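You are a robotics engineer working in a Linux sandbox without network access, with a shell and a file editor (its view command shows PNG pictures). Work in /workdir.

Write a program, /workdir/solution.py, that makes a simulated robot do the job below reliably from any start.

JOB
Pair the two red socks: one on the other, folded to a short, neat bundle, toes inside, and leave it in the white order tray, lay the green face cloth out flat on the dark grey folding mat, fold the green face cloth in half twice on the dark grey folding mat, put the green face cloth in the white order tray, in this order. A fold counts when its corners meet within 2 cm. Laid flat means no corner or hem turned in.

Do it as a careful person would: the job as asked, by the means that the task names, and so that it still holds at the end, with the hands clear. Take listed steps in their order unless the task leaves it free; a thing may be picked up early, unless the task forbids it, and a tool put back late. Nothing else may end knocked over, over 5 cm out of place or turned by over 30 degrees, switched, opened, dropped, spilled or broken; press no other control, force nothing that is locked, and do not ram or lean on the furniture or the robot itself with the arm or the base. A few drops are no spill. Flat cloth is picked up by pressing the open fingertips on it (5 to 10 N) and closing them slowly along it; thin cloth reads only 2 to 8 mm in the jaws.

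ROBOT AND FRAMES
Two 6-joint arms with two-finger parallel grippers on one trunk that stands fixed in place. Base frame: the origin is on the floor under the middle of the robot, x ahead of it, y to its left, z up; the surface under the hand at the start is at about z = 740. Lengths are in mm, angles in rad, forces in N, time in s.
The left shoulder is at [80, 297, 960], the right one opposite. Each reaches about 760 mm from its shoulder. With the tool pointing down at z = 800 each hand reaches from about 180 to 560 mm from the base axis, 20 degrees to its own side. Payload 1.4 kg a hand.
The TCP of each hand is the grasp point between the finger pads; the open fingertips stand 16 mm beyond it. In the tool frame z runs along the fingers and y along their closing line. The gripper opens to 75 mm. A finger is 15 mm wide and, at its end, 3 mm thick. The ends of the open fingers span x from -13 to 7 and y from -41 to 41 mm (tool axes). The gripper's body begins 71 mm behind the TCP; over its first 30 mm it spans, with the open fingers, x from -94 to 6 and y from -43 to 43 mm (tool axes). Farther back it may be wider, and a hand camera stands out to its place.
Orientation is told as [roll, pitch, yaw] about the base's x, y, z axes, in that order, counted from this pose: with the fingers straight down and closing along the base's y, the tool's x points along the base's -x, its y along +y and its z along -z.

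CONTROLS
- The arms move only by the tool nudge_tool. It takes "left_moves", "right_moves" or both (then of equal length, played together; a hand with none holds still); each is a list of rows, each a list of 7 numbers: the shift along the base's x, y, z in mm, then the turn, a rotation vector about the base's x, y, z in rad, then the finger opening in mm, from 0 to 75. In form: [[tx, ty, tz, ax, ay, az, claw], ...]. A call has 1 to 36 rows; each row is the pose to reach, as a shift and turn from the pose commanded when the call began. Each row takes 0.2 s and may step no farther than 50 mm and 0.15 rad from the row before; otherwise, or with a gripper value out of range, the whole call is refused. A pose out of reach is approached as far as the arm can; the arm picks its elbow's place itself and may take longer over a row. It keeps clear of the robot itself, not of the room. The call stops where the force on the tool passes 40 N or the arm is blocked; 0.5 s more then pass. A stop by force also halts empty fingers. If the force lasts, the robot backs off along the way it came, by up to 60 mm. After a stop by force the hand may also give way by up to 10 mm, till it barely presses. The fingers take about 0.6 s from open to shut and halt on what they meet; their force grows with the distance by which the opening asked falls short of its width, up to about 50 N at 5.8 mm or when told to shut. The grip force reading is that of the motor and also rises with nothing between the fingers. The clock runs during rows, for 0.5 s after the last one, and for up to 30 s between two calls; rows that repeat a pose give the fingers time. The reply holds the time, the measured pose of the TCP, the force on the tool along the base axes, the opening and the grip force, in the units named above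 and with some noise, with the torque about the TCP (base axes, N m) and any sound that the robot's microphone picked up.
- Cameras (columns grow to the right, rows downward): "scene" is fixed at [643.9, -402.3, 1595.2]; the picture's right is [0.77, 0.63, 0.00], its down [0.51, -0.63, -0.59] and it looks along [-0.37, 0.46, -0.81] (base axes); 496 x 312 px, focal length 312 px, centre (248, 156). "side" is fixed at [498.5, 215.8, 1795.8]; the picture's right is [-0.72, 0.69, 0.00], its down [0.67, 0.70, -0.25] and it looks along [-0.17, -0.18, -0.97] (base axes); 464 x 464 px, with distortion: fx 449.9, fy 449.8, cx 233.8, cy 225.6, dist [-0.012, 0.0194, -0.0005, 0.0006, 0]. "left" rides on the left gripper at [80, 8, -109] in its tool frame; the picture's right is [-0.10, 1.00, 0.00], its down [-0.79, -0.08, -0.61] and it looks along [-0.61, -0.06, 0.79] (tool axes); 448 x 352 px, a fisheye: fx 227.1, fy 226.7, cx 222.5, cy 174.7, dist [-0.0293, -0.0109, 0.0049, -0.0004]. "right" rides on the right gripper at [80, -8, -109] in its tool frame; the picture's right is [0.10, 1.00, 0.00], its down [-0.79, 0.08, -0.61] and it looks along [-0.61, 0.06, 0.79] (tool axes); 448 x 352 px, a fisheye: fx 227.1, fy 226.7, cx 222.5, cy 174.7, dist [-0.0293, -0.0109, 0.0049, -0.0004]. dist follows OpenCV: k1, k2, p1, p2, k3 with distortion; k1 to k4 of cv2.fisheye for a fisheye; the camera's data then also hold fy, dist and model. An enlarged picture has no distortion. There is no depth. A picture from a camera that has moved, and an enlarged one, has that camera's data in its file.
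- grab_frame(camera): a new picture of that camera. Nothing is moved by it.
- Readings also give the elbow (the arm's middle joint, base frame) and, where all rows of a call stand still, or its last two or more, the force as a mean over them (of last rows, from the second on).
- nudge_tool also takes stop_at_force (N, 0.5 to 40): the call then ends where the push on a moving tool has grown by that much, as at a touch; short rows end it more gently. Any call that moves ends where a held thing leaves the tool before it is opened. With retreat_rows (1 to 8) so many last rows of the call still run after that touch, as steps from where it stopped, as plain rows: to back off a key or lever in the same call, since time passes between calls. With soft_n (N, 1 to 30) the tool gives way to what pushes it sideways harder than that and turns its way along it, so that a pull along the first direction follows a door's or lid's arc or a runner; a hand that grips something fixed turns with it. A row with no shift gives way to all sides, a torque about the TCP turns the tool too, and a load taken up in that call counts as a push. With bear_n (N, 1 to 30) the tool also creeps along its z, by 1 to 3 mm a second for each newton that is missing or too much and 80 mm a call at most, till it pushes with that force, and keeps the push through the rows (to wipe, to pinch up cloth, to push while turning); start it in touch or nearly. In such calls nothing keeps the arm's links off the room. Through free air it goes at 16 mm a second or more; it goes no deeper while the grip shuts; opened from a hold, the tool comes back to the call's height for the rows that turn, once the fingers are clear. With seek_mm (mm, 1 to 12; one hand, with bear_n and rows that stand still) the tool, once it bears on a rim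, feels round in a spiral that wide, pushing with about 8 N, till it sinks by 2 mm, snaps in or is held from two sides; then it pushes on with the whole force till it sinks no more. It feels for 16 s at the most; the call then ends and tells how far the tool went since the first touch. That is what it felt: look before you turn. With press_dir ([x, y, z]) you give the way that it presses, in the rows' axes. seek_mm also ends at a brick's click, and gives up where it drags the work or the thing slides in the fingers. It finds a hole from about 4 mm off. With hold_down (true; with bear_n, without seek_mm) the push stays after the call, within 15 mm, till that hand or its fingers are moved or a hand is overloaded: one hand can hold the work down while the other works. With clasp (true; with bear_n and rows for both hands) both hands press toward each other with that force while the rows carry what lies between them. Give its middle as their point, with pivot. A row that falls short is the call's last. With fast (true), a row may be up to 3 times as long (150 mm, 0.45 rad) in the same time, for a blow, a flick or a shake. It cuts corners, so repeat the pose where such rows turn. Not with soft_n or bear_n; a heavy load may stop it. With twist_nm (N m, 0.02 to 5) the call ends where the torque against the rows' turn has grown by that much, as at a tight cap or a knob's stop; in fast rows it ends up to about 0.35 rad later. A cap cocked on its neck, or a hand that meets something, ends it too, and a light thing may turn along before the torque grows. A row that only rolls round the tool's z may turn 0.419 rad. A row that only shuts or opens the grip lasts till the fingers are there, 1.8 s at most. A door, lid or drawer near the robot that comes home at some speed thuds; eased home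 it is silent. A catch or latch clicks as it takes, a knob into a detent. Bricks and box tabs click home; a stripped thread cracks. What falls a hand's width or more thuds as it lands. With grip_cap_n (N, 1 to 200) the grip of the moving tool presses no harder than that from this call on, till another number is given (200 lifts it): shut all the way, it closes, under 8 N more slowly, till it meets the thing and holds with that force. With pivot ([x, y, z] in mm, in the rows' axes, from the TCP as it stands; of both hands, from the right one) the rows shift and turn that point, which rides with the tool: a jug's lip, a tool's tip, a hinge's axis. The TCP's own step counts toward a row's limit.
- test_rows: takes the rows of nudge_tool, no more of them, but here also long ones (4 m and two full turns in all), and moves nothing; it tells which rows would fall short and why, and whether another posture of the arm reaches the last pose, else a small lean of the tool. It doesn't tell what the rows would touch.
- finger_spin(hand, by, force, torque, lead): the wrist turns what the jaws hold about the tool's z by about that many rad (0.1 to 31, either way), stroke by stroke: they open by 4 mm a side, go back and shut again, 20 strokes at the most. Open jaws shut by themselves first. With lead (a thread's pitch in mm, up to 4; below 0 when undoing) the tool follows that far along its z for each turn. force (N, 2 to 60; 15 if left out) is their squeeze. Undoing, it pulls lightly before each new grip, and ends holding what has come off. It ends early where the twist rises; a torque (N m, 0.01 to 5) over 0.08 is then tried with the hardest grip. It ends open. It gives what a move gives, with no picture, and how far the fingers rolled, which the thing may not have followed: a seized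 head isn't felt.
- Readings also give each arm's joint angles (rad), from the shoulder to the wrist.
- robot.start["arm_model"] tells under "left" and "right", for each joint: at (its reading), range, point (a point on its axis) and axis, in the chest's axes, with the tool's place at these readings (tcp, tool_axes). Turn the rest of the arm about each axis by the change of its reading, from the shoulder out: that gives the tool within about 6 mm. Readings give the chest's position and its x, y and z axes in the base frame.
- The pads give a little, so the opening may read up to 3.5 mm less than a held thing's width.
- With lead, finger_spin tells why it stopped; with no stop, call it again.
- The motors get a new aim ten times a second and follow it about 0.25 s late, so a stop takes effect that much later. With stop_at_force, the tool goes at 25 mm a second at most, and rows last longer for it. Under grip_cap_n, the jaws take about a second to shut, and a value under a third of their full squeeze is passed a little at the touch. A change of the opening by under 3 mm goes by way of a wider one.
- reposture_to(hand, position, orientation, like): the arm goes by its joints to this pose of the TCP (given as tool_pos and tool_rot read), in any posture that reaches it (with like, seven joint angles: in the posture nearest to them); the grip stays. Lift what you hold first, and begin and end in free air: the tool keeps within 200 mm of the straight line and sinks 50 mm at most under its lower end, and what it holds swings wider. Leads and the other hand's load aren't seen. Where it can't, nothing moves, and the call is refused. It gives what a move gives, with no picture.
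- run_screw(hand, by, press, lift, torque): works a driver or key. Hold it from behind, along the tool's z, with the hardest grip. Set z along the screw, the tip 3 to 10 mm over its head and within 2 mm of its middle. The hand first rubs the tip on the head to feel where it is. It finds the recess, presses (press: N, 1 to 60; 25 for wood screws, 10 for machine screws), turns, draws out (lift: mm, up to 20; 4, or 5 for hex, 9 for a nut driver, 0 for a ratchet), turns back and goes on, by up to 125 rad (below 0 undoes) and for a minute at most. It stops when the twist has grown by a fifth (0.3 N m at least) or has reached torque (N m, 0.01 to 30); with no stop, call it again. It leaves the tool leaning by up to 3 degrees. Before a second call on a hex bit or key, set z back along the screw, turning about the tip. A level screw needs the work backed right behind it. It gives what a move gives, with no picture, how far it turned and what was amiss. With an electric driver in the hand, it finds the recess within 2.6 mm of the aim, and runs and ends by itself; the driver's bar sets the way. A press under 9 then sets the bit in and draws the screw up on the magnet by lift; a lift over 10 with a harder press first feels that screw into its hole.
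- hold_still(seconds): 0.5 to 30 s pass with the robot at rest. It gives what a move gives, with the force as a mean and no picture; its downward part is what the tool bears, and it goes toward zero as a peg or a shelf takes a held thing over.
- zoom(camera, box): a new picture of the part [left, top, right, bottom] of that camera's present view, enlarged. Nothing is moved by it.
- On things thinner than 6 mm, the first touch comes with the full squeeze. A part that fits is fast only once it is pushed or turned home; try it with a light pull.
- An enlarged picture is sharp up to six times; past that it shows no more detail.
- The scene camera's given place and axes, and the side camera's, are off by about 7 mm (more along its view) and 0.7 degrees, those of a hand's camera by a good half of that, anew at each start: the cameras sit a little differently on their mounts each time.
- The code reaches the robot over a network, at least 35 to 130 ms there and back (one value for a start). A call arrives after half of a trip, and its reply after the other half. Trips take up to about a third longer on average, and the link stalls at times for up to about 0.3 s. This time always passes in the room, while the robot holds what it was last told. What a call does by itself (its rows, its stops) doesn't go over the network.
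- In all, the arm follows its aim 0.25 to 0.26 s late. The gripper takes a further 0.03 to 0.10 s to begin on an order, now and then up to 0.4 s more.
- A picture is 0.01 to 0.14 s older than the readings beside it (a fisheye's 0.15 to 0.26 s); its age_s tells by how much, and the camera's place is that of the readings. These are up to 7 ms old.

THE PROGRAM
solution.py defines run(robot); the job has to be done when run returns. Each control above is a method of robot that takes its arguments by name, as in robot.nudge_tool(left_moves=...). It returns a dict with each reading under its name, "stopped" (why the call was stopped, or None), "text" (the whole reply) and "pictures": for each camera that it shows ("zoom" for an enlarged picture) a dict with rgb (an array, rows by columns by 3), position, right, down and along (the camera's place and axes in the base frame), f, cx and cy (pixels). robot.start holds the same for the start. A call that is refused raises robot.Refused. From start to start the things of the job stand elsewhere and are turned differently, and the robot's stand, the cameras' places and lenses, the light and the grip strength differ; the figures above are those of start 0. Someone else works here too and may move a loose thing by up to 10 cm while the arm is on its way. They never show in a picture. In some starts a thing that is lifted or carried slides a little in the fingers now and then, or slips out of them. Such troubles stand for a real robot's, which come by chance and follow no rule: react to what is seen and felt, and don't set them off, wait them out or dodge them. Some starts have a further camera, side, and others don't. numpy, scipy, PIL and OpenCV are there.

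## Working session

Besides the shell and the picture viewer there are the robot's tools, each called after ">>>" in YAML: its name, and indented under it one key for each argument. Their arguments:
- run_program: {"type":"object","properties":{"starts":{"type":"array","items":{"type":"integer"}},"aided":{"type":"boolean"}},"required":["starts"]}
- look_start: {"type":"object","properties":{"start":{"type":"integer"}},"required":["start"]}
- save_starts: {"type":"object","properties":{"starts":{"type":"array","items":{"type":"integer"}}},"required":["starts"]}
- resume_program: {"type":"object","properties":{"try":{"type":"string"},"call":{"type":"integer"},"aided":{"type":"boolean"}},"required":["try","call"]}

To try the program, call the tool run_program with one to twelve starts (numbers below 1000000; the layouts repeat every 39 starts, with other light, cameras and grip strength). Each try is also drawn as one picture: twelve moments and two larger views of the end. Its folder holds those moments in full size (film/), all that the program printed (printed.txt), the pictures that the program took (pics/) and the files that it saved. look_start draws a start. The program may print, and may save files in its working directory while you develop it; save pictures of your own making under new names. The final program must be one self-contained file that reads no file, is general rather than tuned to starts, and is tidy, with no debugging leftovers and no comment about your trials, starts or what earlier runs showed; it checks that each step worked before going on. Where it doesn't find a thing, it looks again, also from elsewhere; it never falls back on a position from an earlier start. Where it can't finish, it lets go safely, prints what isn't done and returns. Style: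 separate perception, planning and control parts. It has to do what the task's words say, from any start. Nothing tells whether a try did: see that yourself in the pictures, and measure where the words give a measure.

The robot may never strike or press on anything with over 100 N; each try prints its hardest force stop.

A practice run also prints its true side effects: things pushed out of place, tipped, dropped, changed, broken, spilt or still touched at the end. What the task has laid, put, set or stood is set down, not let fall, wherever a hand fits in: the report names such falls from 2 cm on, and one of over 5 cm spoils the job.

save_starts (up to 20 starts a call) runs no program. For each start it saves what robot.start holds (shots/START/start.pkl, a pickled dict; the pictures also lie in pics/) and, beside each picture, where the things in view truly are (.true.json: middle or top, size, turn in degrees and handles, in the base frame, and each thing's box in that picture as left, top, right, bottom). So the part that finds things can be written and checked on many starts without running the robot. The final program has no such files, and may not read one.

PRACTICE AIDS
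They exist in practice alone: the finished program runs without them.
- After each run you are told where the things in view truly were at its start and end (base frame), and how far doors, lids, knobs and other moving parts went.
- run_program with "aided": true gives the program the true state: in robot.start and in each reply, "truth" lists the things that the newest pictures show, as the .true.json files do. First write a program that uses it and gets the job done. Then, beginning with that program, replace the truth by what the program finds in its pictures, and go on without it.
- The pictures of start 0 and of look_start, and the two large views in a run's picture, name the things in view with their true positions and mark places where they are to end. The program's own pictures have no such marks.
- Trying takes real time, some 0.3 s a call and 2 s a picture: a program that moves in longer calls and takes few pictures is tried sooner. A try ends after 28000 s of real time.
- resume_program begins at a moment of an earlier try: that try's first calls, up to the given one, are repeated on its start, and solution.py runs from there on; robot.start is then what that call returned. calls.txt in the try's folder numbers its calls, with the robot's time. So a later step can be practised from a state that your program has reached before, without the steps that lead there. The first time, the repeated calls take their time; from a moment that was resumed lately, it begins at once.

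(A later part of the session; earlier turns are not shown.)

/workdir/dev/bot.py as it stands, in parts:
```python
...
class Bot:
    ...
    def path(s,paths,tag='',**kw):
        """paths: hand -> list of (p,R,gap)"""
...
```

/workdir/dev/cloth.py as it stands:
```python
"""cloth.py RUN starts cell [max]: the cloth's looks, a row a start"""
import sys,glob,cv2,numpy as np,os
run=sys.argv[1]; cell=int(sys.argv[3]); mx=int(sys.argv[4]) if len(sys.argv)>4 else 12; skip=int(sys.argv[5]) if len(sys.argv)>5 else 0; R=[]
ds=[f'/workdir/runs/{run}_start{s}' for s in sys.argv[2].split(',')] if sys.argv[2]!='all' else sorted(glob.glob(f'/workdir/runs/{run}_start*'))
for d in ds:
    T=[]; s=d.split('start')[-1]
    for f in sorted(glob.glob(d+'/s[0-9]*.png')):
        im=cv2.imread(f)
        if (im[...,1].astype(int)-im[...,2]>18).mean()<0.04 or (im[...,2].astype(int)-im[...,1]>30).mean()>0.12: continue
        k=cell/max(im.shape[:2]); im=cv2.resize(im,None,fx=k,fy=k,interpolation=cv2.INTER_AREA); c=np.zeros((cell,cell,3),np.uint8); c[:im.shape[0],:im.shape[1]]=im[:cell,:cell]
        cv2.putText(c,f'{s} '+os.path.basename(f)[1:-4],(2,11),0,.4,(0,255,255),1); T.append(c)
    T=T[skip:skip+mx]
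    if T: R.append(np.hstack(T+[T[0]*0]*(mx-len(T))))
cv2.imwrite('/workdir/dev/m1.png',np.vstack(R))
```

>>> run_program:
  starts: [241,1000,1002,1003,1004,1006,1011,1014,1015,1018,1036,1038]

```text
start 241: the program ran to its end; ended at 362 s after 230 calls; force stops 0; side effects: none; picture: runs/044_start241/film.png
truly, at the start (base frame, mm): white order tray top [350.0, 365.0, 744.0], turned 90.0 degrees; red sock middle [287.0, 80.0, 746.0]; red sock middle [437.0, 60.0, 746.0]; green face cloth middle [331.0, -201.0, 759.0]; dark grey folding mat top [350.0, 80.0, 742.0], turned 90.0 degrees; white order tray middle [350.0, 365.0, 760.0], turned -90.0 degrees; brown folding box lid flap middle [330.0, -407.0, 741.0], turned to 0.0 degrees (shut 90.0, open 0.0)
truly, at the end (base frame, mm): white order tray top [350.0, 365.0, 744.0], turned 90.0 degrees; red sock middle [429.0, 367.0, 758.0]; red sock middle [436.0, 370.0, 759.0]; green face cloth middle [281.0, 390.0, 759.0]; dark grey folding mat top [350.0, 80.0, 742.0], turned 90.0 degrees; brown folding box left lid wing middle [228.0, -497.0, 741.0], turned to 0.0 degrees (shut 90.0, open 0.0); brown folding box lid middle [330.0, -500.0, 741.0], turned to 0.0 degrees (shut 90.0, open 0.0); brown folding box lid flap middle [330.0, -407.0, 741.0], turned to 0.0 degrees (shut 90.0, open 0.0); brown folding box left back ear middle [217.0, -599.0, 741.0], turned to 0.0 degrees (shut 90.0, open 0.0); brown folding box back wall middle [330.0, -598.0, 741.0], turned to -0.0 degrees (shut 90.0, open 0.0); brown folding box right lid wing middle [432.0, -497.0, 741.0], turned to 0.0 degrees (shut 90.0, open 0.0); brown folding box right back ear middle [443.0, -599.0, 741.0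], turned to 0.0 degrees (shut 90.0, open 0.0); brown folding box left side middle [217.0, -702.0, 741.0], turned to -0.0 degrees (shut 90.0, open 0.0); brown folding box middle [330.0, -702.0, 741.0], turned 0.0 degrees; brown folding box right side middle [443.0, -702.0, 741.0], turned to -0.0 degrees (shut 90.0, open 0.0); brown folding box left front ear middle [217.0, -804.0, 741.0], turned to -0.0 degrees (shut 90.0, open 0.0)
truly, parts that move: brown folding box lid flap turns from 90 (shut) to 0 (open) degrees: 0 at the start, 0 to 0 on the way, 0 at the end; brown folding box left lid wing turns from 90 (shut) to 0 (open) degrees: 0 at the start, 0 to 0 on the way, 0 at the end; brown folding box lid turns from 90 (shut) to 0 (open) degrees: 0 at the start, 0 to 0 on the way, 0 at the end; brown folding box left back ear turns from 90 (shut) to 0 (open) degrees: 0 at the start, 0 to 0 on the way, 0 at the end; brown folding box back wall turns from 90 (shut) to 0 (open) degrees: -0 at the start, -0 to -0 on the way, -0 at the end; brown folding box right lid wing turns from 90 (shut) to 0 (open) degrees: 0 at the start, 0 to 0 on the way, 0 at the end; brown folding box left side turns from 90 (shut) to 0 (open) degrees: -0 at the start, -0 to -0 on the way, -0 at the end; brown folding box right back ear turns from 90 (shut) to 0 (open) degrees: 0 at the start, 0 to 0 on the way, 0 at the end
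362s stack toe cuff stow OK drag lay_out f1 f2 stow OK

start 1000: the program ran to its end; ended at 413 s after 260 calls; force stops 0; side effects: none; picture: runs/044_start1000/film.png
truly, at the start (base frame, mm): white order tray top [450.0, 415.0, 744.0], turned 90.0 degrees; red sock middle [387.0, 130.0, 746.0]; red sock middle [537.0, 110.0, 746.0]; green face cloth middle [462.0, -152.0, 757.0]; dark grey folding mat top [450.0, 130.0, 742.0], turned 90.0 degrees; white order tray middle [450.0, 415.0, 760.0], turned -90.0 degrees; brown folding box lid flap middle [430.0, -357.0, 741.0], turned to 0.0 degrees (shut 90.0, open 0.0); brown folding box left lid wing middle [328.0, -447.0, 741.0], turned to 0.0 degrees (shut 90.0, open 0.0); brown folding box lid middle [430.0, -450.0, 741.0], turned to 0.0 degrees (shut 90.0, open 0.0)
truly, at the end (base frame, mm): white order tray top [450.0, 415.0, 744.0], turned 90.0 degrees; red sock middle [531.0, 422.0, 757.0]; red sock middle [540.0, 420.0, 756.0]; green face cloth middle [366.0, 407.0, 758.0]; dark grey folding mat top [450.0, 130.0, 742.0], turned 90.0 degrees; brown folding box left back ear middle [317.0, -549.0, 741.0], turned to 0.0 degrees (shut 90.0, open 0.0); brown folding box left lid wing middle [328.0, -447.0, 741.0], turned to 0.0 degrees (shut 90.0, open 0.0); brown folding box left side middle [317.0, -652.0, 741.0], turned to -0.0 degrees (shut 90.0, open 0.0); brown folding box lid middle [430.0, -450.0, 741.0], turned to 0.0 degrees (shut 90.0, open 0.0); brown folding box back wall middle [430.0, -548.0, 741.0], turned to -0.0 degrees (shut 90.0, open 0.0); white order tray middle [450.0, 415.0, 760.0], turned -90.0 degrees; brown folding box lid flap middle [430.0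, -357.0, 741.0], turned to 0.0 degrees (shut 90.0, open 0.0); brown folding box middle [430.0, -652.0, 741.0], turned 0.0 degrees; brown folding box left front ear middle [317.0, -754.0, 741.0], turned to -0.0 degrees (shut 90.0, open 0.0); brown folding box right lid wing middle [532.0, -447.0, 741.0], turned to 0.0 degrees (shut 90.0, open 0.0); brown folding box right back ear middle [543.0, -549.0, 741.0], turned to 0.0 degrees (shut 90.0, open 0.0)
truly, parts that move: brown folding box lid flap turns from 90 (shut) to 0 (open) degrees: 0 at the start, 0 to 0 on the way, 0 at the end; brown folding box left lid wing turns from 90 (shut) to 0 (open) degrees: 0 at the start, 0 to 0 on the way, 0 at the end; brown folding box lid turns from 90 (shut) to 0 (open) degrees: 0 at the start, 0 to 0 on the way, 0 at the end; brown folding box left back ear turns from 90 (shut) to 0 (open) degrees: 0 at the start, 0 to 0 on the way, 0 at the end; brown folding box left side turns from 90 (shut) to 0 (open) degrees: -0 at the start, -0 to -0 on the way, -0 at the end; brown folding box back wall turns from 90 (shut) to 0 (open) degrees: -0 at the start, -0 to -0 on the way, -0 at the end; brown folding box left front ear turns from 90 (shut) to 0 (open) degrees: -0 at the start, -0 to -0 on the way, -0 at the end; brown folding box right lid wing turns from 90 (shut) to 0 (open) degrees: 0 at the start, 0 to 0 on the way, 0 at the end
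413s stack toe cuff stow OK drag lay_out lay_out f1 f2 stow OK

start 1002: the program ran to its end; ended at 403 s after 256 calls; force stops 0; side effects: none; picture: runs/044_start1002/film.png
truly, at the start (base frame, mm): white order tray top [450.0, 365.0, 744.0], turned 90.0 degrees; red sock middle [387.0, 80.0, 746.0]; red sock middle [575.0, 64.0, 746.0]; green face cloth middle [426.0, -214.0, 757.0]; dark grey folding mat top [450.0, 80.0, 742.0], turned 90.0 degrees; white order tray middle [450.0, 365.0, 760.0], turned -90.0 degrees; brown folding box lid flap middle [430.0, -407.0, 741.0], turned to 0.0 degrees (shut 90.0, open 0.0)
truly, at the end (base frame, mm): white order tray top [450.0, 365.0, 744.0], turned 90.0 degrees; red sock middle [532.0, 362.0, 759.0]; red sock middle [533.0, 362.0, 758.0]; green face cloth middle [368.0, 350.0, 757.0]; dark grey folding mat top [450.0, 80.0, 742.0], turned 90.0 degrees; brown folding box left lid wing middle [328.0, -497.0, 741.0], turned to 0.0 degrees (shut 90.0, open 0.0); brown folding box left back ear middle [317.0, -599.0, 741.0], turned to 0.0 degrees (shut 90.0, open 0.0); brown folding box lid middle [430.0, -500.0, 741.0], turned to 0.0 degrees (shut 90.0, open 0.0); brown folding box lid flap middle [430.0, -407.0, 741.0], turned to 0.0 degrees (shut 90.0, open 0.0); brown folding box back wall middle [430.0, -598.0, 741.0], turned to -0.0 degrees (shut 90.0, open 0.0); white order tray middle [450.0, 365.0, 760.0], turned -90.0 degrees; brown folding box left side middle [317.0, -702.0, 741.0], turned to -0.0 degrees (shut 90.0, open 0.0); brown folding box middle [430.0, -702.0, 741.0], turned 0.0 degrees; brown folding box right lid wing middle [532.0, -497.0, 741.0], turned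 to 0.0 degrees (shut 90.0, open 0.0); brown folding box right back ear middle [543.0, -599.0, 741.0], turned to 0.0 degrees (shut 90.0, open 0.0); brown folding box left front ear middle [317.0, -804.0, 741.0], turned to -0.0 degrees (shut 90.0, open 0.0)
truly, parts that move: brown folding box lid flap turns from 90 (shut) to 0 (open) degrees: 0 at the start, 0 to 0 on the way, 0 at the end; brown folding box left lid wing turns from 90 (shut) to 0 (open) degrees: 0 at the start, 0 to 0 on the way, 0 at the end; brown folding box left back ear turns from 90 (shut) to 0 (open) degrees: 0 at the start, 0 to 0 on the way, 0 at the end; brown folding box lid turns from 90 (shut) to 0 (open) degrees: 0 at the start, 0 to 0 on the way, 0 at the end; brown folding box back wall turns from 90 (shut) to 0 (open) degrees: -0 at the start, -0 to -0 on the way, -0 at the end; brown folding box left side turns from 90 (shut) to 0 (open) degrees: -0 at the start, -0 to -0 on the way, -0 at the end; brown folding box right lid wing turns from 90 (shut) to 0 (open) degrees: 0 at the start, 0 to 0 on the way, 0 at the end; brown folding box right back ear turns from 90 (shut) to 0 (open) degrees: 0 at the start, 0 to 0 on the way, 0 at the end
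403s stack toe cuff stow OK drag lay_out lay_out f1 f2 stow OK

start 1003: the program ran to its end; ended at 766 s after 477 calls; force stops 1, the hardest at 40 N; side effects: none; picture: runs/044_start1003/film.png
truly, at the start (base frame, mm): white order tray top [500.0, 315.0, 744.0], turned 90.0 degrees; red sock middle [437.0, 30.0, 746.0]; red sock middle [587.0, 10.0, 746.0]; green face cloth middle [506.0, -238.0, 759.0]; dark grey folding mat top [500.0, 30.0, 742.0], turned 90.0 degrees; white order tray middle [500.0, 315.0, 760.0], turned -90.0 degrees
truly, at the end (base frame, mm): white order tray top [500.0, 315.0, 744.0], turned 90.0 degrees; red sock middle [601.0, 330.0, 758.0]; red sock middle [601.0, 330.0, 757.0]; green face cloth middle [411.0, 314.0, 758.0]; dark grey folding mat top [500.0, 30.0, 742.0], turned 90.0 degrees; brown folding box left lid wing middle [378.0, -547.0, 741.0], turned to 0.0 degrees (shut 90.0, open 0.0); brown folding box left back ear middle [367.0, -649.0, 741.0], turned to 0.0 degrees (shut 90.0, open 0.0); brown folding box lid flap middle [480.0, -457.0, 741.0], turned to 0.0 degrees (shut 90.0, open 0.0); brown folding box lid middle [480.0, -550.0, 741.0], turned to 0.0 degrees (shut 90.0, open 0.0); brown folding box back wall middle [480.0, -648.0, 741.0], turned to -0.0 degrees (shut 90.0, open 0.0); brown folding box left side middle [367.0, -752.0, 741.0], turned to -0.0 degrees (shut 90.0, open 0.0); white order tray middle [500.0, 315.0, 760.0], turned -90.0 degrees; brown folding box right lid wing middle [582.0, -547.0, 741.0], turned to 0.0 degrees (shut 90.0, open 0.0); brown folding box middle [480.0, -752.0, 741.0], turned 0.0 degrees; blue t-shirt middle [554.0, 720.0, 742.0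]; brown folding box right back ear middle [593.0, -649.0, 741.0], turned to 0.0 degrees (shut 90.0, open 0.0)
truly, parts that move: brown folding box left lid wing turns from 90 (shut) to 0 (open) degrees: 0 at the start, 0 to 0 on the way, 0 at the end; brown folding box left back ear turns from 90 (shut) to 0 (open) degrees: 0 at the start, 0 to 0 on the way, 0 at the end; brown folding box lid flap turns from 90 (shut) to 0 (open) degrees: 0 at the start, 0 to 0 on the way, 0 at the end; brown folding box lid turns from 90 (shut) to 0 (open) degrees: 0 at the start, 0 to 0 on the way, 0 at the end; brown folding box back wall turns from 90 (shut) to 0 (open) degrees: -0 at the start, -0 to -0 on the way, -0 at the end; brown folding box left side turns from 90 (shut) to 0 (open) degrees: -0 at the start, -0 to -0 on the way, -0 at the end; brown folding box right lid wing turns from 90 (shut) to 0 (open) degrees: 0 at the start, 0 to 0 on the way, 0 at the end; brown folding box right back ear turns from 90 (shut) to 0 (open) degrees: 0 at the start, 0 to 0 on the way, 0 at the end
766s stack toe cuff stow OK drag !not in the drag !stopped in row 2 (left h drag lay_out !left hand out of reach,  lay_out lay_out lay_out lay_out f1 !stopped in row 3 (right  lay_out lay_out lay_out f1 f2 stow OK

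start 1004: the program ran to its end; ended at 800 s after 495 calls; force stops 0; side effects: none; picture: runs/044_start1004/film.png
truly, at the start (base frame, mm): white order tray top [500.0, 215.0, 744.0], turned 90.0 degrees; red sock middle [437.0, -70.0, 746.0]; red sock middle [587.0, -90.0, 746.0]; green face cloth middle [489.0, -350.0, 759.0]; dark grey folding mat top [500.0, -70.0, 742.0], turned 90.0 degrees; white order tray middle [500.0, 215.0, 760.0], turned -90.0 degrees; brown folding box lid flap middle [480.0, -557.0, 741.0], turned to 0.0 degrees (shut 90.0, open 0.0)
truly, at the end (base frame, mm): white order tray top [500.0, 215.0, 744.0], turned 90.0 degrees; red sock middle [588.0, 243.0, 760.0]; red sock middle [583.0, 251.0, 760.0]; green face cloth middle [354.0, -87.0, 749.0]; dark grey folding mat top [500.0, -70.0, 742.0], turned 90.0 degrees; brown folding box left lid wing middle [378.0, -647.0, 741.0], turned to 0.0 degrees (shut 90.0, open 0.0); brown folding box lid flap middle [480.0, -557.0, 741.0], turned to 0.0 degrees (shut 90.0, open 0.0); brown folding box lid middle [480.0, -650.0, 741.0], turned to 0.0 degrees (shut 90.0, open 0.0); brown folding box left back ear middle [367.0, -749.0, 741.0], turned to 0.0 degrees (shut 90.0, open 0.0); blue t-shirt middle [554.0, 620.0, 742.0]; brown folding box back wall middle [480.0, -748.0, 741.0], turned to -0.0 degrees (shut 90.0, open 0.0); brown folding box right lid wing middle [582.0, -647.0, 741.0], turned to 0.0 degrees (shut 90.0, open 0.0); white order tray middle [500.0, 215.0, 760.0], turned -90.0 degrees; brown folding box left side middle [367.0, -852.0, 741.0], turned to -0.0 degrees (shut 90.0, open 0.0)
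truly, parts that move: brown folding box lid flap turns from 90 (shut) to 0 (open) degrees: 0 at the start, 0 to 0 on the way, 0 at the end; brown folding box left lid wing turns from 90 (shut) to 0 (open) degrees: 0 at the start, 0 to 0 on the way, 0 at the end; brown folding box lid turns from 90 (shut) to 0 (open) degrees: 0 at the start, 0 to 0 on the way, 0 at the end; brown folding box left back ear turns from 90 (shut) to 0 (open) degrees: 0 at the start, 0 to 0 on the way, 0 at the end; brown folding box back wall turns from 90 (shut) to 0 (open) degrees: -0 at the start, -0 to -0 on the way, -0 at the end; brown folding box right lid wing turns from 90 (shut) to 0 (open) degrees: 0 at the start, 0 to 0 on the way, 0 at the end; brown folding box left side turns from 90 (shut) to 0 (open) degrees: -0 at the start, -0 to -0 on the way, -0 at the end
800s stack toe cuff stow OK drag lay_out lay_out lay_out f1 !not in the lay_out lay_out f1 !not in the f1 !not where  f1 !stopped in row 12 (left  spread lay_out !not in the lay_out lay_out lay_out f1 FAIL(a step did not work in 16 moves)

start 1006: the program ran to its end; ended at 367 s after 231 calls; force stops 0; side effects: none; picture: runs/044_start1006/film.png
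truly, at the start (base frame, mm): white order tray top [450.0, 415.0, 744.0], turned 90.0 degrees; red sock middle [387.0, 130.0, 746.0]; red sock middle [537.0, 110.0, 746.0]; green face cloth middle [421.0, -161.0, 759.0]; dark grey folding mat top [450.0, 130.0, 742.0], turned 90.0 degrees; white order tray middle [450.0, 415.0, 760.0], turned -90.0 degrees; brown folding box lid flap middle [430.0, -357.0, 741.0], turned to 0.0 degrees (shut 90.0, open 0.0)
truly, at the end (base frame, mm): white order tray top [450.0, 415.0, 744.0], turned 90.0 degrees; red sock middle [535.0, 419.0, 757.0]; red sock middle [537.0, 415.0, 756.0]; green face cloth middle [370.0, 422.0, 759.0]; dark grey folding mat top [450.0, 130.0, 742.0], turned 90.0 degrees; brown folding box left back ear middle [317.0, -549.0, 741.0], turned to 0.0 degrees (shut 90.0, open 0.0); brown folding box left lid wing middle [328.0, -447.0, 741.0], turned to 0.0 degrees (shut 90.0, open 0.0); brown folding box left side middle [317.0, -652.0, 741.0], turned to -0.0 degrees (shut 90.0, open 0.0); brown folding box lid middle [430.0, -450.0, 741.0], turned to 0.0 degrees (shut 90.0, open 0.0); brown folding box back wall middle [430.0, -548.0, 741.0], turned to -0.0 degrees (shut 90.0, open 0.0); white order tray middle [450.0, 415.0, 760.0], turned -90.0 degrees; brown folding box lid flap middle [430.0, -357.0, 741.0], turned to 0.0 degrees (shut 90.0, open 0.0); brown folding box middle [430.0, -652.0, 741.0], turned 0.0 degrees; brown folding box left front ear middle [317.0, -754.0, 741.0], turned to -0.0 degrees (shut 90.0, open 0.0); brown folding box right lid wing middle [532.0, -447.0, 741.0], turned to 0.0 degrees (shut 90.0, open 0.0); brown folding box right back ear middle [543.0, -549.0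, 741.0], turned to 0.0 degrees (shut 90.0, open 0.0)
truly, parts that move: brown folding box lid flap turns from 90 (shut) to 0 (open) degrees: 0 at the start, 0 to 0 on the way, 0 at the end; brown folding box left lid wing turns from 90 (shut) to 0 (open) degrees: 0 at the start, 0 to 0 on the way, 0 at the end; brown folding box left back ear turns from 90 (shut) to 0 (open) degrees: 0 at the start, 0 to 0 on the way, 0 at the end; brown folding box lid turns from 90 (shut) to 0 (open) degrees: 0 at the start, 0 to 0 on the way, 0 at the end; brown folding box left side turns from 90 (shut) to 0 (open) degrees: -0 at the start, -0 to -0 on the way, -0 at the end; brown folding box back wall turns from 90 (shut) to 0 (open) degrees: -0 at the start, -0 to -0 on the way, -0 at the end; brown folding box left front ear turns from 90 (shut) to 0 (open) degrees: -0 at the start, -0 to -0 on the way, -0 at the end; brown folding box right lid wing turns from 90 (shut) to 0 (open) degrees: 0 at the start, 0 to 0 on the way, 0 at the end
367s stack toe cuff stow OK drag lay_out f1 f2 stow OK

start 1011: the program ran to its end; ended at 443 s after 261 calls; force stops 0; side effects: none; picture: runs/044_start1011/film.png
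truly, at the start (base frame, mm): white order tray top [500.0, 215.0, 744.0], turned 90.0 degrees; red sock middle [437.0, -70.0, 746.0]; red sock middle [587.0, -90.0, 746.0]; green face cloth middle [524.0, -359.0, 760.0]; dark grey folding mat top [500.0, -70.0, 742.0], turned 90.0 degrees; white order tray middle [500.0, 215.0, 760.0], turned -90.0 degrees; brown folding box lid flap middle [480.0, -557.0, 741.0], turned to 0.0 degrees (shut 90.0, open 0.0)
truly, at the end (base frame, mm): white order tray top [500.0, 215.0, 744.0], turned 90.0 degrees; red sock middle [597.0, 232.0, 759.0]; red sock middle [589.0, 233.0, 758.0]; green face cloth middle [407.0, 207.0, 758.0]; dark grey folding mat top [500.0, -70.0, 742.0], turned 90.0 degrees; brown folding box left lid wing middle [378.0, -647.0, 741.0], turned to 0.0 degrees (shut 90.0, open 0.0); brown folding box lid flap middle [480.0, -557.0, 741.0], turned to 0.0 degrees (shut 90.0, open 0.0); brown folding box lid middle [480.0, -650.0, 741.0], turned to 0.0 degrees (shut 90.0, open 0.0); brown folding box left back ear middle [367.0, -749.0, 741.0], turned to 0.0 degrees (shut 90.0, open 0.0); blue t-shirt middle [554.0, 620.0, 742.0]; brown folding box back wall middle [480.0, -748.0, 741.0], turned to -0.0 degrees (shut 90.0, open 0.0); brown folding box right lid wing middle [582.0, -647.0, 741.0], turned to 0.0 degrees (shut 90.0, open 0.0); brown folding box left side middle [367.0, -852.0, 741.0], turned to -0.0 degrees (shut 90.0, open 0.0); white order tray middle [500.0, 215.0, 760.0], turned -90.0 degrees
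truly, parts that move: brown folding box lid flap turns from 90 (shut) to 0 (open) degrees: 0 at the start, 0 to 0 on the way, 0 at the end; brown folding box left lid wing turns from 90 (shut) to 0 (open) degrees: 0 at the start, 0 to 0 on the way, 0 at the end; brown folding box lid turns from 90 (shut) to 0 (open) degrees: 0 at the start, 0 to 0 on the way, 0 at the end; brown folding box left back ear turns from 90 (shut) to 0 (open) degrees: 0 at the start, 0 to 0 on the way, 0 at the end; brown folding box back wall turns from 90 (shut) to 0 (open) degrees: -0 at the start, -0 to -0 on the way, -0 at the end; brown folding box right lid wing turns from 90 (shut) to 0 (open) degrees: 0 at the start, 0 to 0 on the way, 0 at the end; brown folding box left side turns from 90 (shut) to 0 (open) degrees: -0 at the start, -0 to -0 on the way, -0 at the end; brown folding box right back ear turns from 90 (shut) to 0 (open) degrees: 0 at the start, 0 to 0 on the way, 0 at the end
443s stack toe cuff stow OK drag lay_out lay_out f1 f2 stow OK

start 1014: the program ran to its end; ended at 365 s after 233 calls; force stops 0; side effects: none; picture: runs/044_start1014/film.png
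truly, at the start (base frame, mm): white order tray top [390.0, 399.0, 745.0], turned 97.0 degrees; red sock middle [287.0, 130.0, 746.0]; red sock middle [437.0, 110.0, 746.0]; green face cloth middle [373.0, -164.0, 760.0]; dark grey folding mat top [350.0, 130.0, 742.0], turned 90.0 degrees; white order tray middle [390.0, 399.0, 761.0], turned -83.0 degrees; brown folding box lid flap middle [330.0, -357.0, 741.0], turned to 0.0 degrees (shut 90.0, open 0.0)
truly, at the end (base frame, mm): white order tray top [390.0, 399.0, 745.0], turned 97.0 degrees; red sock middle [466.0, 424.0, 760.0]; red sock middle [471.0, 422.0, 760.0]; green face cloth middle [309.0, 373.0, 758.0]; dark grey folding mat top [350.0, 130.0, 742.0], turned 90.0 degrees; brown folding box left lid wing middle [228.0, -447.0, 741.0], turned to 0.0 degrees (shut 90.0, open 0.0); brown folding box left back ear middle [217.0, -549.0, 741.0], turned to 0.0 degrees (shut 90.0, open 0.0); brown folding box back wall middle [330.0, -548.0, 741.0], turned to -0.0 degrees (shut 90.0, open 0.0); brown folding box lid middle [330.0, -450.0, 741.0], turned to 0.0 degrees (shut 90.0, open 0.0); white order tray middle [390.0, 399.0, 761.0], turned -83.0 degrees; brown folding box lid flap middle [330.0, -357.0, 741.0], turned to 0.0 degrees (shut 90.0, open 0.0); brown folding box left side middle [217.0, -652.0, 741.0], turned to -0.0 degrees (shut 90.0, open 0.0); brown folding box middle [330.0, -652.0, 741.0], turned 0.0 degrees; brown folding box right lid wing middle [432.0, -447.0, 741.0], turned to 0.0 degrees (shut 90.0, open 0.0); brown folding box right back ear middle [443.0, -549.0, 741.0], turned to 0.0 degrees (shut 90.0, open 0.0); brown folding box right side middle [443.0, -652.0,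 741.0], turned to -0.0 degrees (shut 90.0, open 0.0)
truly, parts that move: brown folding box lid flap turns from 90 (shut) to 0 (open) degrees: 0 at the start, 0 to 0 on the way, 0 at the end; brown folding box left back ear turns from 90 (shut) to 0 (open) degrees: 0 at the start, 0 to 0 on the way, 0 at the end; brown folding box left lid wing turns from 90 (shut) to 0 (open) degrees: 0 at the start, 0 to 0 on the way, 0 at the end; brown folding box back wall turns from 90 (shut) to 0 (open) degrees: -0 at the start, -0 to -0 on the way, -0 at the end; brown folding box lid turns from 90 (shut) to 0 (open) degrees: 0 at the start, 0 to 0 on the way, 0 at the end; brown folding box left side turns from 90 (shut) to 0 (open) degrees: -0 at the start, -0 to -0 on the way, -0 at the end; brown folding box right lid wing turns from 90 (shut) to 0 (open) degrees: 0 at the start, 0 to 0 on the way, 0 at the end; brown folding box right back ear turns from 90 (shut) to 0 (open) degrees: 0 at the start, 0 to 0 on the way, 0 at the end
365s stack toe cuff stow OK drag lay_out f1 f2 stow OK

start 1015: the program ran to its end; ended at 480 s after 285 calls; force stops 0; side effects: none; picture: runs/044_start1015/film.png
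truly, at the start (base frame, mm): white order tray top [500.0, 215.0, 744.0], turned 90.0 degrees; red sock middle [437.0, -70.0, 746.0]; red sock middle [587.0, -90.0, 746.0]; green face cloth middle [549.0, -364.0, 757.0]; dark grey folding mat top [500.0, -70.0, 742.0], turned 90.0 degrees; white order tray middle [500.0, 215.0, 760.0], turned -90.0 degrees; brown folding box lid flap middle [480.0, -557.0, 741.0], turned to 0.0 degrees (shut 90.0, open 0.0)
truly, at the end (base frame, mm): white order tray top [500.0, 215.0, 744.0], turned 90.0 degrees; red sock middle [597.0, 245.0, 758.0]; red sock middle [594.0, 247.0, 758.0]; green face cloth middle [421.0, 218.0, 759.0]; dark grey folding mat top [500.0, -70.0, 742.0], turned 90.0 degrees; brown folding box left lid wing middle [378.0, -647.0, 741.0], turned to 0.0 degrees (shut 90.0, open 0.0); brown folding box lid flap middle [480.0, -557.0, 741.0], turned to 0.0 degrees (shut 90.0, open 0.0); brown folding box lid middle [480.0, -650.0, 741.0], turned to 0.0 degrees (shut 90.0, open 0.0); brown folding box left back ear middle [367.0, -749.0, 741.0], turned to 0.0 degrees (shut 90.0, open 0.0); blue t-shirt middle [554.0, 620.0, 742.0]; brown folding box back wall middle [480.0, -748.0, 741.0], turned to -0.0 degrees (shut 90.0, open 0.0); brown folding box right lid wing middle [582.0, -647.0, 741.0], turned to 0.0 degrees (shut 90.0, open 0.0); brown folding box left side middle [367.0, -852.0, 741.0], turned to -0.0 degrees (shut 90.0, open 0.0); white order tray middle [500.0, 215.0, 760.0], turned -90.0 degrees
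truly, parts that move: brown folding box lid flap turns from 90 (shut) to 0 (open) degrees: 0 at the start, 0 to 0 on the way, 0 at the end; brown folding box left lid wing turns from 90 (shut) to 0 (open) degrees: 0 at the start, 0 to 0 on the way, 0 at the end; brown folding box lid turns from 90 (shut) to 0 (open) degrees: 0 at the start, 0 to 0 on the way, 0 at the end; brown folding box left back ear turns from 90 (shut) to 0 (open) degrees: 0 at the start, 0 to 0 on the way, 0 at the end; brown folding box back wall turns from 90 (shut) to 0 (open) degrees: -0 at the start, -0 to -0 on the way, -0 at the end; brown folding box right lid wing turns from 90 (shut) to 0 (open) degrees: 0 at the start, 0 to 0 on the way, 0 at the end; brown folding box left side turns from 90 (shut) to 0 (open) degrees: -0 at the start, -0 to -0 on the way, -0 at the end; brown folding box right back ear turns from 90 (shut) to 0 (open) degrees: 0 at the start, 0 to 0 on the way, 0 at the end
480s stack toe cuff stow OK drag lay_out lay_out lay_out f1 f2 stow OK

start 1018: the program ran to its end; ended at 797 s after 475 calls; force stops 0; side effects: none; picture: runs/044_start1018/film.png
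truly, at the start (base frame, mm): white order tray top [654.0, 323.0, 745.0], turned 85.0 degrees; red sock middle [337.0, 80.0, 746.0]; red sock middle [487.0, 60.0, 746.0]; green face cloth middle [345.0, -206.0, 758.0]; dark grey folding mat top [400.0, 80.0, 742.0], turned 90.0 degrees; brown folding box lid flap middle [380.0, -407.0, 741.0], turned to 0.0 degrees (shut 90.0, open 0.0); brown folding box left lid wing middle [278.0, -497.0, 741.0], turned to 0.0 degrees (shut 90.0, open 0.0); brown folding box lid middle [380.0, -500.0, 741.0], turned to 0.0 degrees (shut 90.0, open 0.0)
truly, at the end (base frame, mm): white order tray top [655.0, 324.0, 745.0], turned 85.0 degrees; red sock middle [697.0, 318.0, 759.0]; red sock middle [695.0, 322.0, 758.0]; green face cloth middle [394.0, 54.0, 745.0]; dark grey folding mat top [400.0, 80.0, 742.0], turned 90.0 degrees; brown folding box left lid wing middle [278.0, -497.0, 741.0], turned to 0.0 degrees (shut 90.0, open 0.0); brown folding box left back ear middle [267.0, -599.0, 741.0], turned to 0.0 degrees (shut 90.0, open 0.0); brown folding box lid middle [380.0, -500.0, 741.0], turned to 0.0 degrees (shut 90.0, open 0.0); brown folding box lid flap middle [380.0, -407.0, 741.0], turned to 0.0 degrees (shut 90.0, open 0.0); brown folding box back wall middle [380.0, -598.0, 741.0], turned to -0.0 degrees (shut 90.0, open 0.0); brown folding box left side middle [267.0, -702.0, 741.0], turned to -0.0 degrees (shut 90.0, open 0.0); brown folding box right lid wing middle [482.0, -497.0, 741.0], turned to 0.0 degrees (shut 90.0, open 0.0); brown folding box middle [380.0, -702.0, 741.0], turned 0.0 degrees; brown folding box right back ear middle [493.0, -599.0, 741.0], turned to 0.0 degrees (shut 90.0,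 open 0.0); brown folding box left front ear middle [267.0, -804.0, 741.0], turned to -0.0 degrees (shut 90.0, open 0.0); brown folding box right side middle [493.0, -702.0, 741.0], turned to -0.0 degrees (shut 90.0, open 0.0)
truly, parts that move: brown folding box lid flap turns from 90 (shut) to 0 (open) degrees: 0 at the start, 0 to 0 on the way, 0 at the end; brown folding box left lid wing turns from 90 (shut) to 0 (open) degrees: 0 at the start, 0 to 0 on the way, 0 at the end; brown folding box lid turns from 90 (shut) to 0 (open) degrees: 0 at the start, 0 to 0 on the way, 0 at the end; brown folding box left back ear turns from 90 (shut) to 0 (open) degrees: 0 at the start, 0 to 0 on the way, 0 at the end; brown folding box back wall turns from 90 (shut) to 0 (open) degrees: -0 at the start, -0 to -0 on the way, -0 at the end; brown folding box left side turns from 90 (shut) to 0 (open) degrees: -0 at the start, -0 to -0 on the way, -0 at the end; brown folding box right lid wing turns from 90 (shut) to 0 (open) degrees: 0 at the start, 0 to 0 on the way, 0 at the end; brown folding box right back ear turns from 90 (shut) to 0 (open) degrees: 0 at the start, 0 to 0 on the way, 0 at the end
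796s stack toe cuff stow OK drag lay_out lay_out f1 f2 stow stow !not in the spread spread lay_out !not where  spread lay_out lay_out lay_out lay_out lay_out FAIL(a step did not work in 16 moves)

start 1036: the program ran to its end; ended at 414 s after 253 calls; force stops 0; side effects: none; picture: runs/044_start1036/film.png
truly, at the start (base frame, mm): white order tray top [526.0, 402.0, 745.0], turned 92.0 degrees; red sock middle [437.0, 130.0, 746.0]; red sock middle [587.0, 110.0, 746.0]; green face cloth middle [480.0, -156.0, 760.0]; dark grey folding mat top [500.0, 130.0, 742.0], turned 90.0 degrees; white order tray middle [526.0, 402.0, 761.0], turned -88.0 degrees; brown folding box lid flap middle [480.0, -357.0, 741.0], turned to 0.0 degrees (shut 90.0, open 0.0)
truly, at the end (base frame, mm): white order tray top [526.0, 402.0, 745.0], turned 92.0 degrees; red sock middle [631.0, 416.0, 760.0]; red sock middle [629.0, 415.0, 759.0]; green face cloth middle [448.0, 398.0, 757.0]; dark grey folding mat top [500.0, 130.0, 742.0], turned 90.0 degrees; brown folding box left back ear middle [367.0, -549.0, 741.0], turned to 0.0 degrees (shut 90.0, open 0.0); brown folding box left lid wing middle [378.0, -447.0, 741.0], turned to 0.0 degrees (shut 90.0, open 0.0); brown folding box left side middle [367.0, -652.0, 741.0], turned to -0.0 degrees (shut 90.0, open 0.0); brown folding box back wall middle [480.0, -548.0, 741.0], turned to -0.0 degrees (shut 90.0, open 0.0); brown folding box lid middle [480.0, -450.0, 741.0], turned to 0.0 degrees (shut 90.0, open 0.0); brown folding box lid flap middle [480.0, -357.0, 741.0], turned to 0.0 degrees (shut 90.0, open 0.0); white order tray middle [526.0, 402.0, 761.0], turned -88.0 degrees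; brown folding box middle [480.0, -652.0, 741.0], turned 0.0 degrees; brown folding box left front ear middle [367.0, -754.0, 741.0], turned to -0.0 degrees (shut 90.0, open 0.0); brown folding box right lid wing middle [582.0, -447.0, 741.0], turned to 0.0 degrees (shut 90.0, open 0.0); brown folding box front wall middle [480.0, -755.0, 741.0], turned to -0.0 degrees (shut 90.0, open 0.0)
truly, parts that move: brown folding box lid flap turns from 90 (shut) to 0 (open) degrees: 0 at the start, 0 to 0 on the way, 0 at the end; brown folding box left back ear turns from 90 (shut) to 0 (open) degrees: 0 at the start, 0 to 0 on the way, 0 at the end; brown folding box left lid wing turns from 90 (shut) to 0 (open) degrees: 0 at the start, 0 to 0 on the way, 0 at the end; brown folding box left side turns from 90 (shut) to 0 (open) degrees: -0 at the start, -0 to -0 on the way, -0 at the end; brown folding box lid turns from 90 (shut) to 0 (open) degrees: 0 at the start, 0 to 0 on the way, 0 at the end; brown folding box back wall turns from 90 (shut) to 0 (open) degrees: -0 at the start, -0 to -0 on the way, -0 at the end; brown folding box left front ear turns from 90 (shut) to 0 (open) degrees: -0 at the start, -0 to -0 on the way, -0 at the end; brown folding box right lid wing turns from 90 (shut) to 0 (open) degrees: 0 at the start, 0 to 0 on the way, 0 at the end
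414s stack toe cuff stow OK drag lay_out lay_out f1 f2 stow OK

start 1038: the program ran to its end; ended at 601 s after 392 calls; force stops 1, the hardest at 40 N; side effects: none; picture: runs/044_start1038/film.png
truly, at the start (base frame, mm): white order tray top [414.0, 241.0, 745.0], turned 86.0 degrees; red sock middle [337.0, -20.0, 746.0]; red sock middle [487.0, -40.0, 746.0]; green face cloth middle [440.0, -298.0, 758.0]; dark grey folding mat top [400.0, -20.0, 742.0], turned 90.0 degrees; white order tray middle [414.0, 241.0, 761.0], turned -94.0 degrees; brown folding box lid flap middle [380.0, -507.0, 741.0], turned to 0.0 degrees (shut 90.0, open 0.0)
truly, at the end (base frame, mm): white order tray top [414.0, 241.0, 745.0], turned 86.0 degrees; red sock middle [492.0, 232.0, 759.0]; red sock middle [492.0, 227.0, 760.0]; green face cloth middle [419.0, -53.0, 754.0]; dark grey folding mat top [400.0, -20.0, 742.0], turned 90.0 degrees; brown folding box left lid wing middle [278.0, -597.0, 741.0], turned to 0.0 degrees (shut 90.0, open 0.0); brown folding box lid flap middle [380.0, -507.0, 741.0], turned to -0.0 degrees (shut 90.0, open 0.0); brown folding box lid middle [380.0, -600.0, 741.0], turned to 0.0 degrees (shut 90.0, open 0.0); brown folding box left back ear middle [267.0, -699.0, 741.0], turned to 0.0 degrees (shut 90.0, open 0.0); brown folding box back wall middle [380.0, -698.0, 741.0], turned to -0.0 degrees (shut 90.0, open 0.0); brown folding box right lid wing middle [482.0, -597.0, 741.0], turned to 0.0 degrees (shut 90.0, open 0.0); brown folding box left side middle [267.0, -802.0, 741.0], turned to -0.0 degrees (shut 90.0, open 0.0); brown folding box right back ear middle [493.0, -699.0, 741.0], turned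 to 0.0 degrees (shut 90.0, open 0.0); brown folding box middle [380.0, -802.0, 741.0], turned 0.0 degrees; brown folding box right side middle [493.0, -802.0, 741.0], turned to -0.0 degrees (shut 90.0, open 0.0)
truly, parts that move: brown folding box lid flap turns from 90 (shut) to 0 (open) degrees: 0 at the start, 0 to 0 on the way, -0 at the end; brown folding box left lid wing turns from 90 (shut) to 0 (open) degrees: 0 at the start, 0 to 0 on the way, 0 at the end; brown folding box lid turns from 90 (shut) to 0 (open) degrees: 0 at the start, 0 to 0 on the way, 0 at the end; brown folding box left back ear turns from 90 (shut) to 0 (open) degrees: 0 at the start, 0 to 0 on the way, 0 at the end; brown folding box back wall turns from 90 (shut) to 0 (open) degrees: -0 at the start, -0 to -0 on the way, -0 at the end; brown folding box right lid wing turns from 90 (shut) to 0 (open) degrees: 0 at the start, 0 to 0 on the way, 0 at the end; brown folding box right back ear turns from 90 (shut) to 0 (open) degrees: 0 at the start, 0 to 0 on the way, 0 at the end; brown folding box right side turns from 90 (shut) to 0 (open) degrees: -0 at the start, -0 to -0 on the way, -0 at the end
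601s stack toe cuff stow !not in the stow OK drag lay_out lay_out f1 !stopped in row 2 (left h f1 f2 drag !not where  drag drag !not where  drag drag !not where  drag drag !not where  drag drag !not where  drag FAIL(a step did not work in 16 moves)
```

```bash
cd /workdir; grep -n "LOOK\|DO \|SETBACK\|ABOVE\|drift" runs/044_start1038/log.txt | sed -n '28,75p' | cut -c1-190; python3 dev/cloth.py 044 1038 200 8 2
```

```text
131:== ABOVE 257 283 284 265 t28 d546 at [ 411.9 -104.3] off [-0.3  2. ]
132:== DO lay_out -1.9 l[364.1  55.8]y-30l16>[275.3  74.5]y-80 r[568.7 -76.7]y-20l32>[ 276.3 -171.5]y-75 edges l[375.3  77.1]>[251.3  74.4] r[581.6 -56.4]>[ 252.3 -171.6]
135:drift [ 0. -7.] 0.007
136:drift [1. 2.] 0.004
155:== LOOK 9 call 177 279 279 270 282 t7 d395 m-18 y-6 at [380.9 -50.6] tray [412. 240.]
158:== ABOVE 281 279 271 276 t8 d45 at [382.6 -47.8] off [1.7 2.9]
159:== DO lay_out -2.3 l[282.6  90.6]y-100l12>[275.3  74.5]y-80 r[ 254.6 -151.6]y80l12>[ 276.3 -171.5]y80 edges l[259.1  95.7]>[251.3  74.4] r[ 230.9 -148.4]>[ 252.3 -171.6]
161:drift [ 2. -5.] 0.007
162:drift [1. 3.] 0.005
181:== LOOK 10 call 204 279 278 276 281 t6 d358 m-7 y3 at [397.  -46.2] tray [412. 240.]
184:== ABOVE 281 279 277 277 t5 d0 at [398.3 -43.7] off [1.3 2.5]
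186:drift [ 2. -8.] 0.006
187:drift [2. 1.] 0.003
188:== DO f1 0.7 l[506.5  84.4]y-90l20>[280.4  59.4]y-85 r[ 520.8 -162. ]y95l16>[ 290.4 -176.5]y90 edges l[530.4  85.4]>[254.4  66.5] r[ 544.8 -161.1]>[ 264.5 -178.5]
191:drift [ 1. -6.] 0.004
192:drift [-1.  0.] 0.004
197:SETBACK stopped in row 2 (left hand): the force on the tool passed its limit at 40 N (the readings are from after the stop); the commanded pose is now the measured one
200:== LOOK 11 call 223 275 279 275 281 t6 d387 m-7 y3 at [396.1 -46.2] tray [412. 240.]
203:== ABOVE 278 279 276 277 t6 d0 at [397.4 -43.6] off [1.3 2.7]
205:drift [ 2. -8.] 0.006
206:drift [2. 1.] 0.004
207:== DO f1 0.8 l[505.9  84.2]y-90l20>[280.3  59.9]y-85 r[ 517.9 -162.8]y95l12>[ 290.7 -176.2]y90 edges l[529.9  85.1]>[254.3  67.1] r[ 541.8 -162. ]>[ 264.7 -178.1]
210:drift [ 1. -6.] 0.003
211:drift [-1.  0.] 0.005
224:== LOOK 12 call 247 139 297 141 277 t13 d1607 m-21 y-3 at [326.3 -58.8] tray [412. 240.]
227:== ABOVE 143 291 144 277 t5 d140 at [327.6 -52. ] off [1.3 6.7]
229:drift [1. 4.] 0.006
230:== DO f2 0.1 r[318.6  66.9]y5l8>[ 336.4 -164.7]y5 edges r[317.1  88.8]>[ 336.9 -190.7]
233:drift [ 2. -2.] 0.012
246:== LOOK 13 call 269 105 236 81 278 t5 d564 m-440 y0 at [ 296.5 -507.5] tray [412. 240.]
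249:== ABOVE 167 167 170 204 t21 d3358 at [ 308.3 -466.6] off [11.8 40.9]
250:== DO drag -1.3 r[ 367.2 -400. ]y-5l4>[413.2  41.1]y5 edges r[ 370.7 -376.2]>[418.   64.6]
252:drift [25. 16.] 0.250
253:SETBACK the fabric is not where it was
256:== LOOK 14 call 281 125 243 85 270 t11 d1007 m-440 y0 at [ 303.8 -510.3] tray [412. 240.]
257:== DO drag -2.1 r[ 309.2 -398.6]y-5l0>[412.3  41.3]y5 edges r[ 311.  -374.7]>[416.9  64.8]
259:drift [-23.  26.] 0.247
272:== LOOK 15 call 297 367 273 112 409 t270 d1640 m-446 y-9 at [ 296.3 -487.3] tray [412. 240.]
273:== DO drag -2.5 r[ 264.9 -342.5]y-25l-8>[414.7  40.8]y5 edges r[ 275.7 -321.1]>[419.9  64.2]
275:drift [-26.  10.] 0.483
276:SETBACK the fabric is not where it was
279:== LOOK 16 call 305 82 265 124 300 t7 d1194 m-440 y0 at [ 297.1 -487.8] tray [412. 240.]
280:== DO drag -2.4 r[ 265.7 -342.9]y-25l-8>[414.5  40.8]y5 edges r[ 276.5 -321.4]>[419.7  64.3]
282:drift [-26.  11.] 0.470
295:== LOOK 17 call 321 121 264 96 262 t18 d1376 m-440 y0 at [ 308.2 -507.3] tray [412. 240.]
296:== DO drag -2.2 r[ 370.6 -399.2]y30l4>[411.6  41.4]y5 edges r[ 358.3 -378.6]>[416.  65.]
298:drift [ 8. 26.] 0.183
299:SETBACK the fabric is not where it was
```

View /workdir/dev/m1.png

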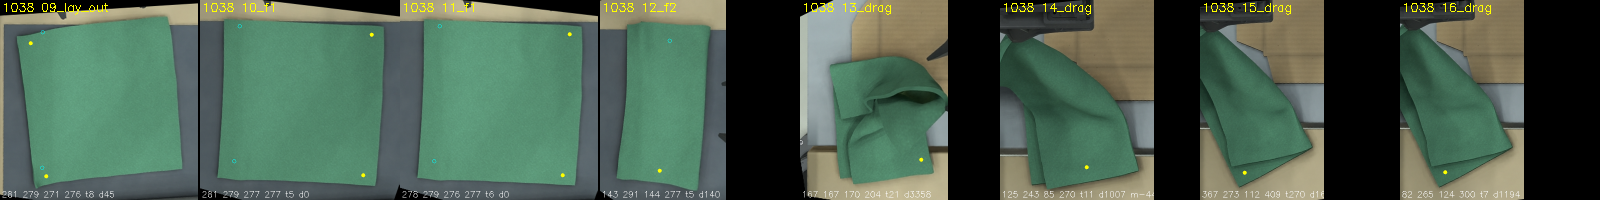

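```bash
cd /workdir; sed -n '188,197p;230,246p' runs/044_start1038/log.txt | cut -c1-210; ls runs/044_start1038/pics | awk -F_ '$1>=255 && $1<=272' | grep png | tr '\n' ' '
```

```text
== DO f1 0.7 l[506.5  84.4]y-90l20>[280.4  59.4]y-85 r[ 520.8 -162. ]y95l16>[ 290.4 -176.5]y90 edges l[530.4  85.4]>[254.4  66.5] r[ 544.8 -161.1]>[ 264.5 -178.5]
place [394.8 -48. ] 0.8898263080768879 spine [-0.  1.] tilts [1, 1]
#213 [356|1572] nudge  L10 [523.7  88.9 812.6] Fz=-1.3 g=33.2/0 R10 [ 538.  -163.7  817.9] Fz=-1.3 g=33.6/0
drift [ 1. -6.] 0.004
drift [-1.  0.] 0.004
#216 [358|1577] nudge  L3 [523.1  85.5 768.8] Fz=1.2 g=33.2/0 R3 [ 538.2 -162.5  778.1] Fz=1.7 g=33.6/0
#217 [358|1579] nudge  L2 [526.3  75.9 751.9] Fz=1.2 g=33.2/0 R2 [ 536.9 -161.1  746.2] Fz=2.4 g=33.6/0
close_in l [-0.8  7.  23. ] > [ 2.4 -2.5  6.2] r [ 1.9 -1.9 32.7] > [ 0.6 -0.5  0.8]
#218 [360|1584] nudge  L2 [524.4  77.2 742.9] Fz=1.4 g=32.9/0 R2 [ 538.1 -161.5  742.2] Fz=1.7 g=33.3/0 STOP stopped in row 2 (left hand): the force on the tool passed its limit at 40 N (the readings
SETBACK stopped in row 2 (left hand): the force on the tool passed its limit at 40 N (the readings are from after the stop); the commanded pose is now the measured one
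== DO f2 0.1 r[318.6  66.9]y5l8>[ 336.4 -164.7]y5 edges r[317.1  88.8]>[ 336.9 -190.7]
place [394.8 -48. ] 0.8898263080768879 spine [-0.  1.] tilts [1.0]
#255 [417|1704] nudge  R11 [315.3  88.2 823.3] Fz=-0.2 g=34.5/0
drift [ 2. -2.] 0.012
#257 [418|1706] nudge  R3 [315.6  85.9 774.5] Fz=1.7 g=34.5/0
#258 [419|1708] nudge  R2 [319.5  84.4 749.6] Fz=1.3 g=34.5/0
close_in r [-3.6  4.1 29.2] > [0.4 2.6 4.2]
#259 [420|1711] nudge  R2 [318.7  83.2 743.6] Fz=7.9 g=34.5/0
#260 [422|1718] nudge {'grip_cap_n': 200} R7 [320.2  70.5 745. ] Fz=10.3 g=6.5/19
#261 [423|1723] nudge {'grip_cap_n': 45} R2 [321.2  69.8 746.5] Fz=3.5 g=3.9/41
#262 [425|1729] nudge  R3 [317.7  63.9 763.2] Fz=-2.2 g=3.9/41
#263 [428|1741] nudge  R14 [ 338.4 -169.2  770.9] Fz=2.8 g=4.3/42
#264 [429|1744] nudge  R1 [ 338.  -167.4  763.3] Fz=2.0 g=4.3/42
close_in r [ 1.2 -3.1  8.9] > [ 0.9 -1.3  1.3]
#265 [431|1749] nudge  R5 [ 329.8 -187.4  804.9] Fz=-2.6 g=30.3/0
#266 [434|1756] nudge  R11 [ 259.5 -494.9  939.7] Fz=-2.3 g=38.9/0
== LOOK 13 call 269 105 236 81 278 t5 d564 m-440 y0 at [ 296.5 -507.5] tray [412. 240.]
255_zoom.png 257_right.png 258_zoom.png 261_left.png 262_right.png 264_left.png 265_right.png 
```

```bash
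cd /workdir; d=runs/044_start1038/pics; ls $d | awk -F_ '$1>=250 && $1<=300' | grep png | tr '\n' ' '; echo; ls $d | grep png | sed -n '1,200p' | tail -45 | tr '\n' ' '; grep -n "" runs/044_start1038/calls.txt | sed -n '266,282p' | tr '\n' ';'
```

```text
252_scene.png 253_scene.png 254_zoom.png 255_zoom.png 257_right.png 258_zoom.png 261_left.png 262_right.png 264_left.png 265_right.png 277_scene.png 278_scene.png 279_zoom.png 280_zoom.png 282_right.png 283_zoom.png 286_right.png 288_right.png 300_scene.png 
312_scene.png 313_scene.png 314_zoom.png 315_zoom.png 317_right.png 328_scene.png 329_scene.png 330_zoom.png 331_zoom.png 333_right.png 336_scene.png 337_scene.png 338_zoom.png 339_zoom.png 341_right.png 352_scene.png 353_scene.png 354_zoom.png 355_zoom.png 357_right.png 360_scene.png 361_scene.png 362_zoom.png 363_zoom.png 365_right.png 377_scene.png 378_scene.png 379_zoom.png 380_zoom.png 382_right.png 385_scene.png 386_scene.png 387_zoom.png 388_zoom.png 390_right.png 402_scene.png 403_scene.png 404_zoom.png 405_zoom.png 407_right.png 410_scene.png 411_scene.png 412_zoom.png 413_zoom.png 415_right.png 266:266 433.5 s nudge_tool;267:267 433.6 s grab_frame;268:268 435.4 s grab_frame;269:269 435.5 s zoom;270:270 435.6 s zoom;271:271 437.9 s nudge_tool;272:272 438.0 s grab_frame;273:273 438.1 s zoom;274:274 439.9 s nudge_tool;275:275 442.8 s nudge_tool;276:276 442.9 s grab_frame;277:277 444.2 s nudge_tool;278:278 446.4 s nudge_tool;279:279 446.5 s grab_frame;280:280 448.4 s grab_frame;281:281 448.5 s zoom;282:282 448.6 s zoom;
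```

```bash
cd /workdir; cat > dev/mont.py <<'E'
"""mont.py height files...: a row of pictures"""
import sys,cv2,numpy as np,os
h=int(sys.argv[1]); per=int(os.environ.get('PER',99)); R=[]
for f in sys.argv[2:]:
    im=cv2.imread(f); k=h/im.shape[0]; im=cv2.resize(im,None,fx=k,fy=k,interpolation=cv2.INTER_AREA if k<1 else cv2.INTER_CUBIC)[:h]; cv2.putText(im,os.path.basename(f)[:-4],(2,12),0,.45,(0,255,255),1); R.append(im)
rows=[np.hstack(R[i:i+per]) for i in range(0,len(R),per)]; w=max(r.shape[1] for r in rows)
cv2.imwrite('/workdir/dev/m1.png',np.vstack([np.pad(r,((0,0),(0,w-r.shape[1]),(0,0))) for r in rows]))
E
d=runs/044_start1038/pics; python3 dev/mont.py 300 $d/300_scene.png $d/317_right.png $d/333_right.png $d/415_right.png; cat runs/044_start1038/pics/300_scene.json | head -c 300; ls runs/044_start1038/film
```

```text
{"position": [341.9, 698.3, 1438.7], "right": [-0.9989, 0.0468, 0.0], "down": [0.031, 0.6624, -0.7485], "along": [-0.035, -0.7477, -0.6632], "f": 319.2, "cx": 248.0, "cy": 156.0, "age_s": 0.033}00_0s.png
01_56s.png
02_117s.png
03_201s.png
04_294s.png
05_358s.png
06_428s.png
07_472s.png
08_513s.png
09_544s.png
10_570s.png
11_601s.png
```

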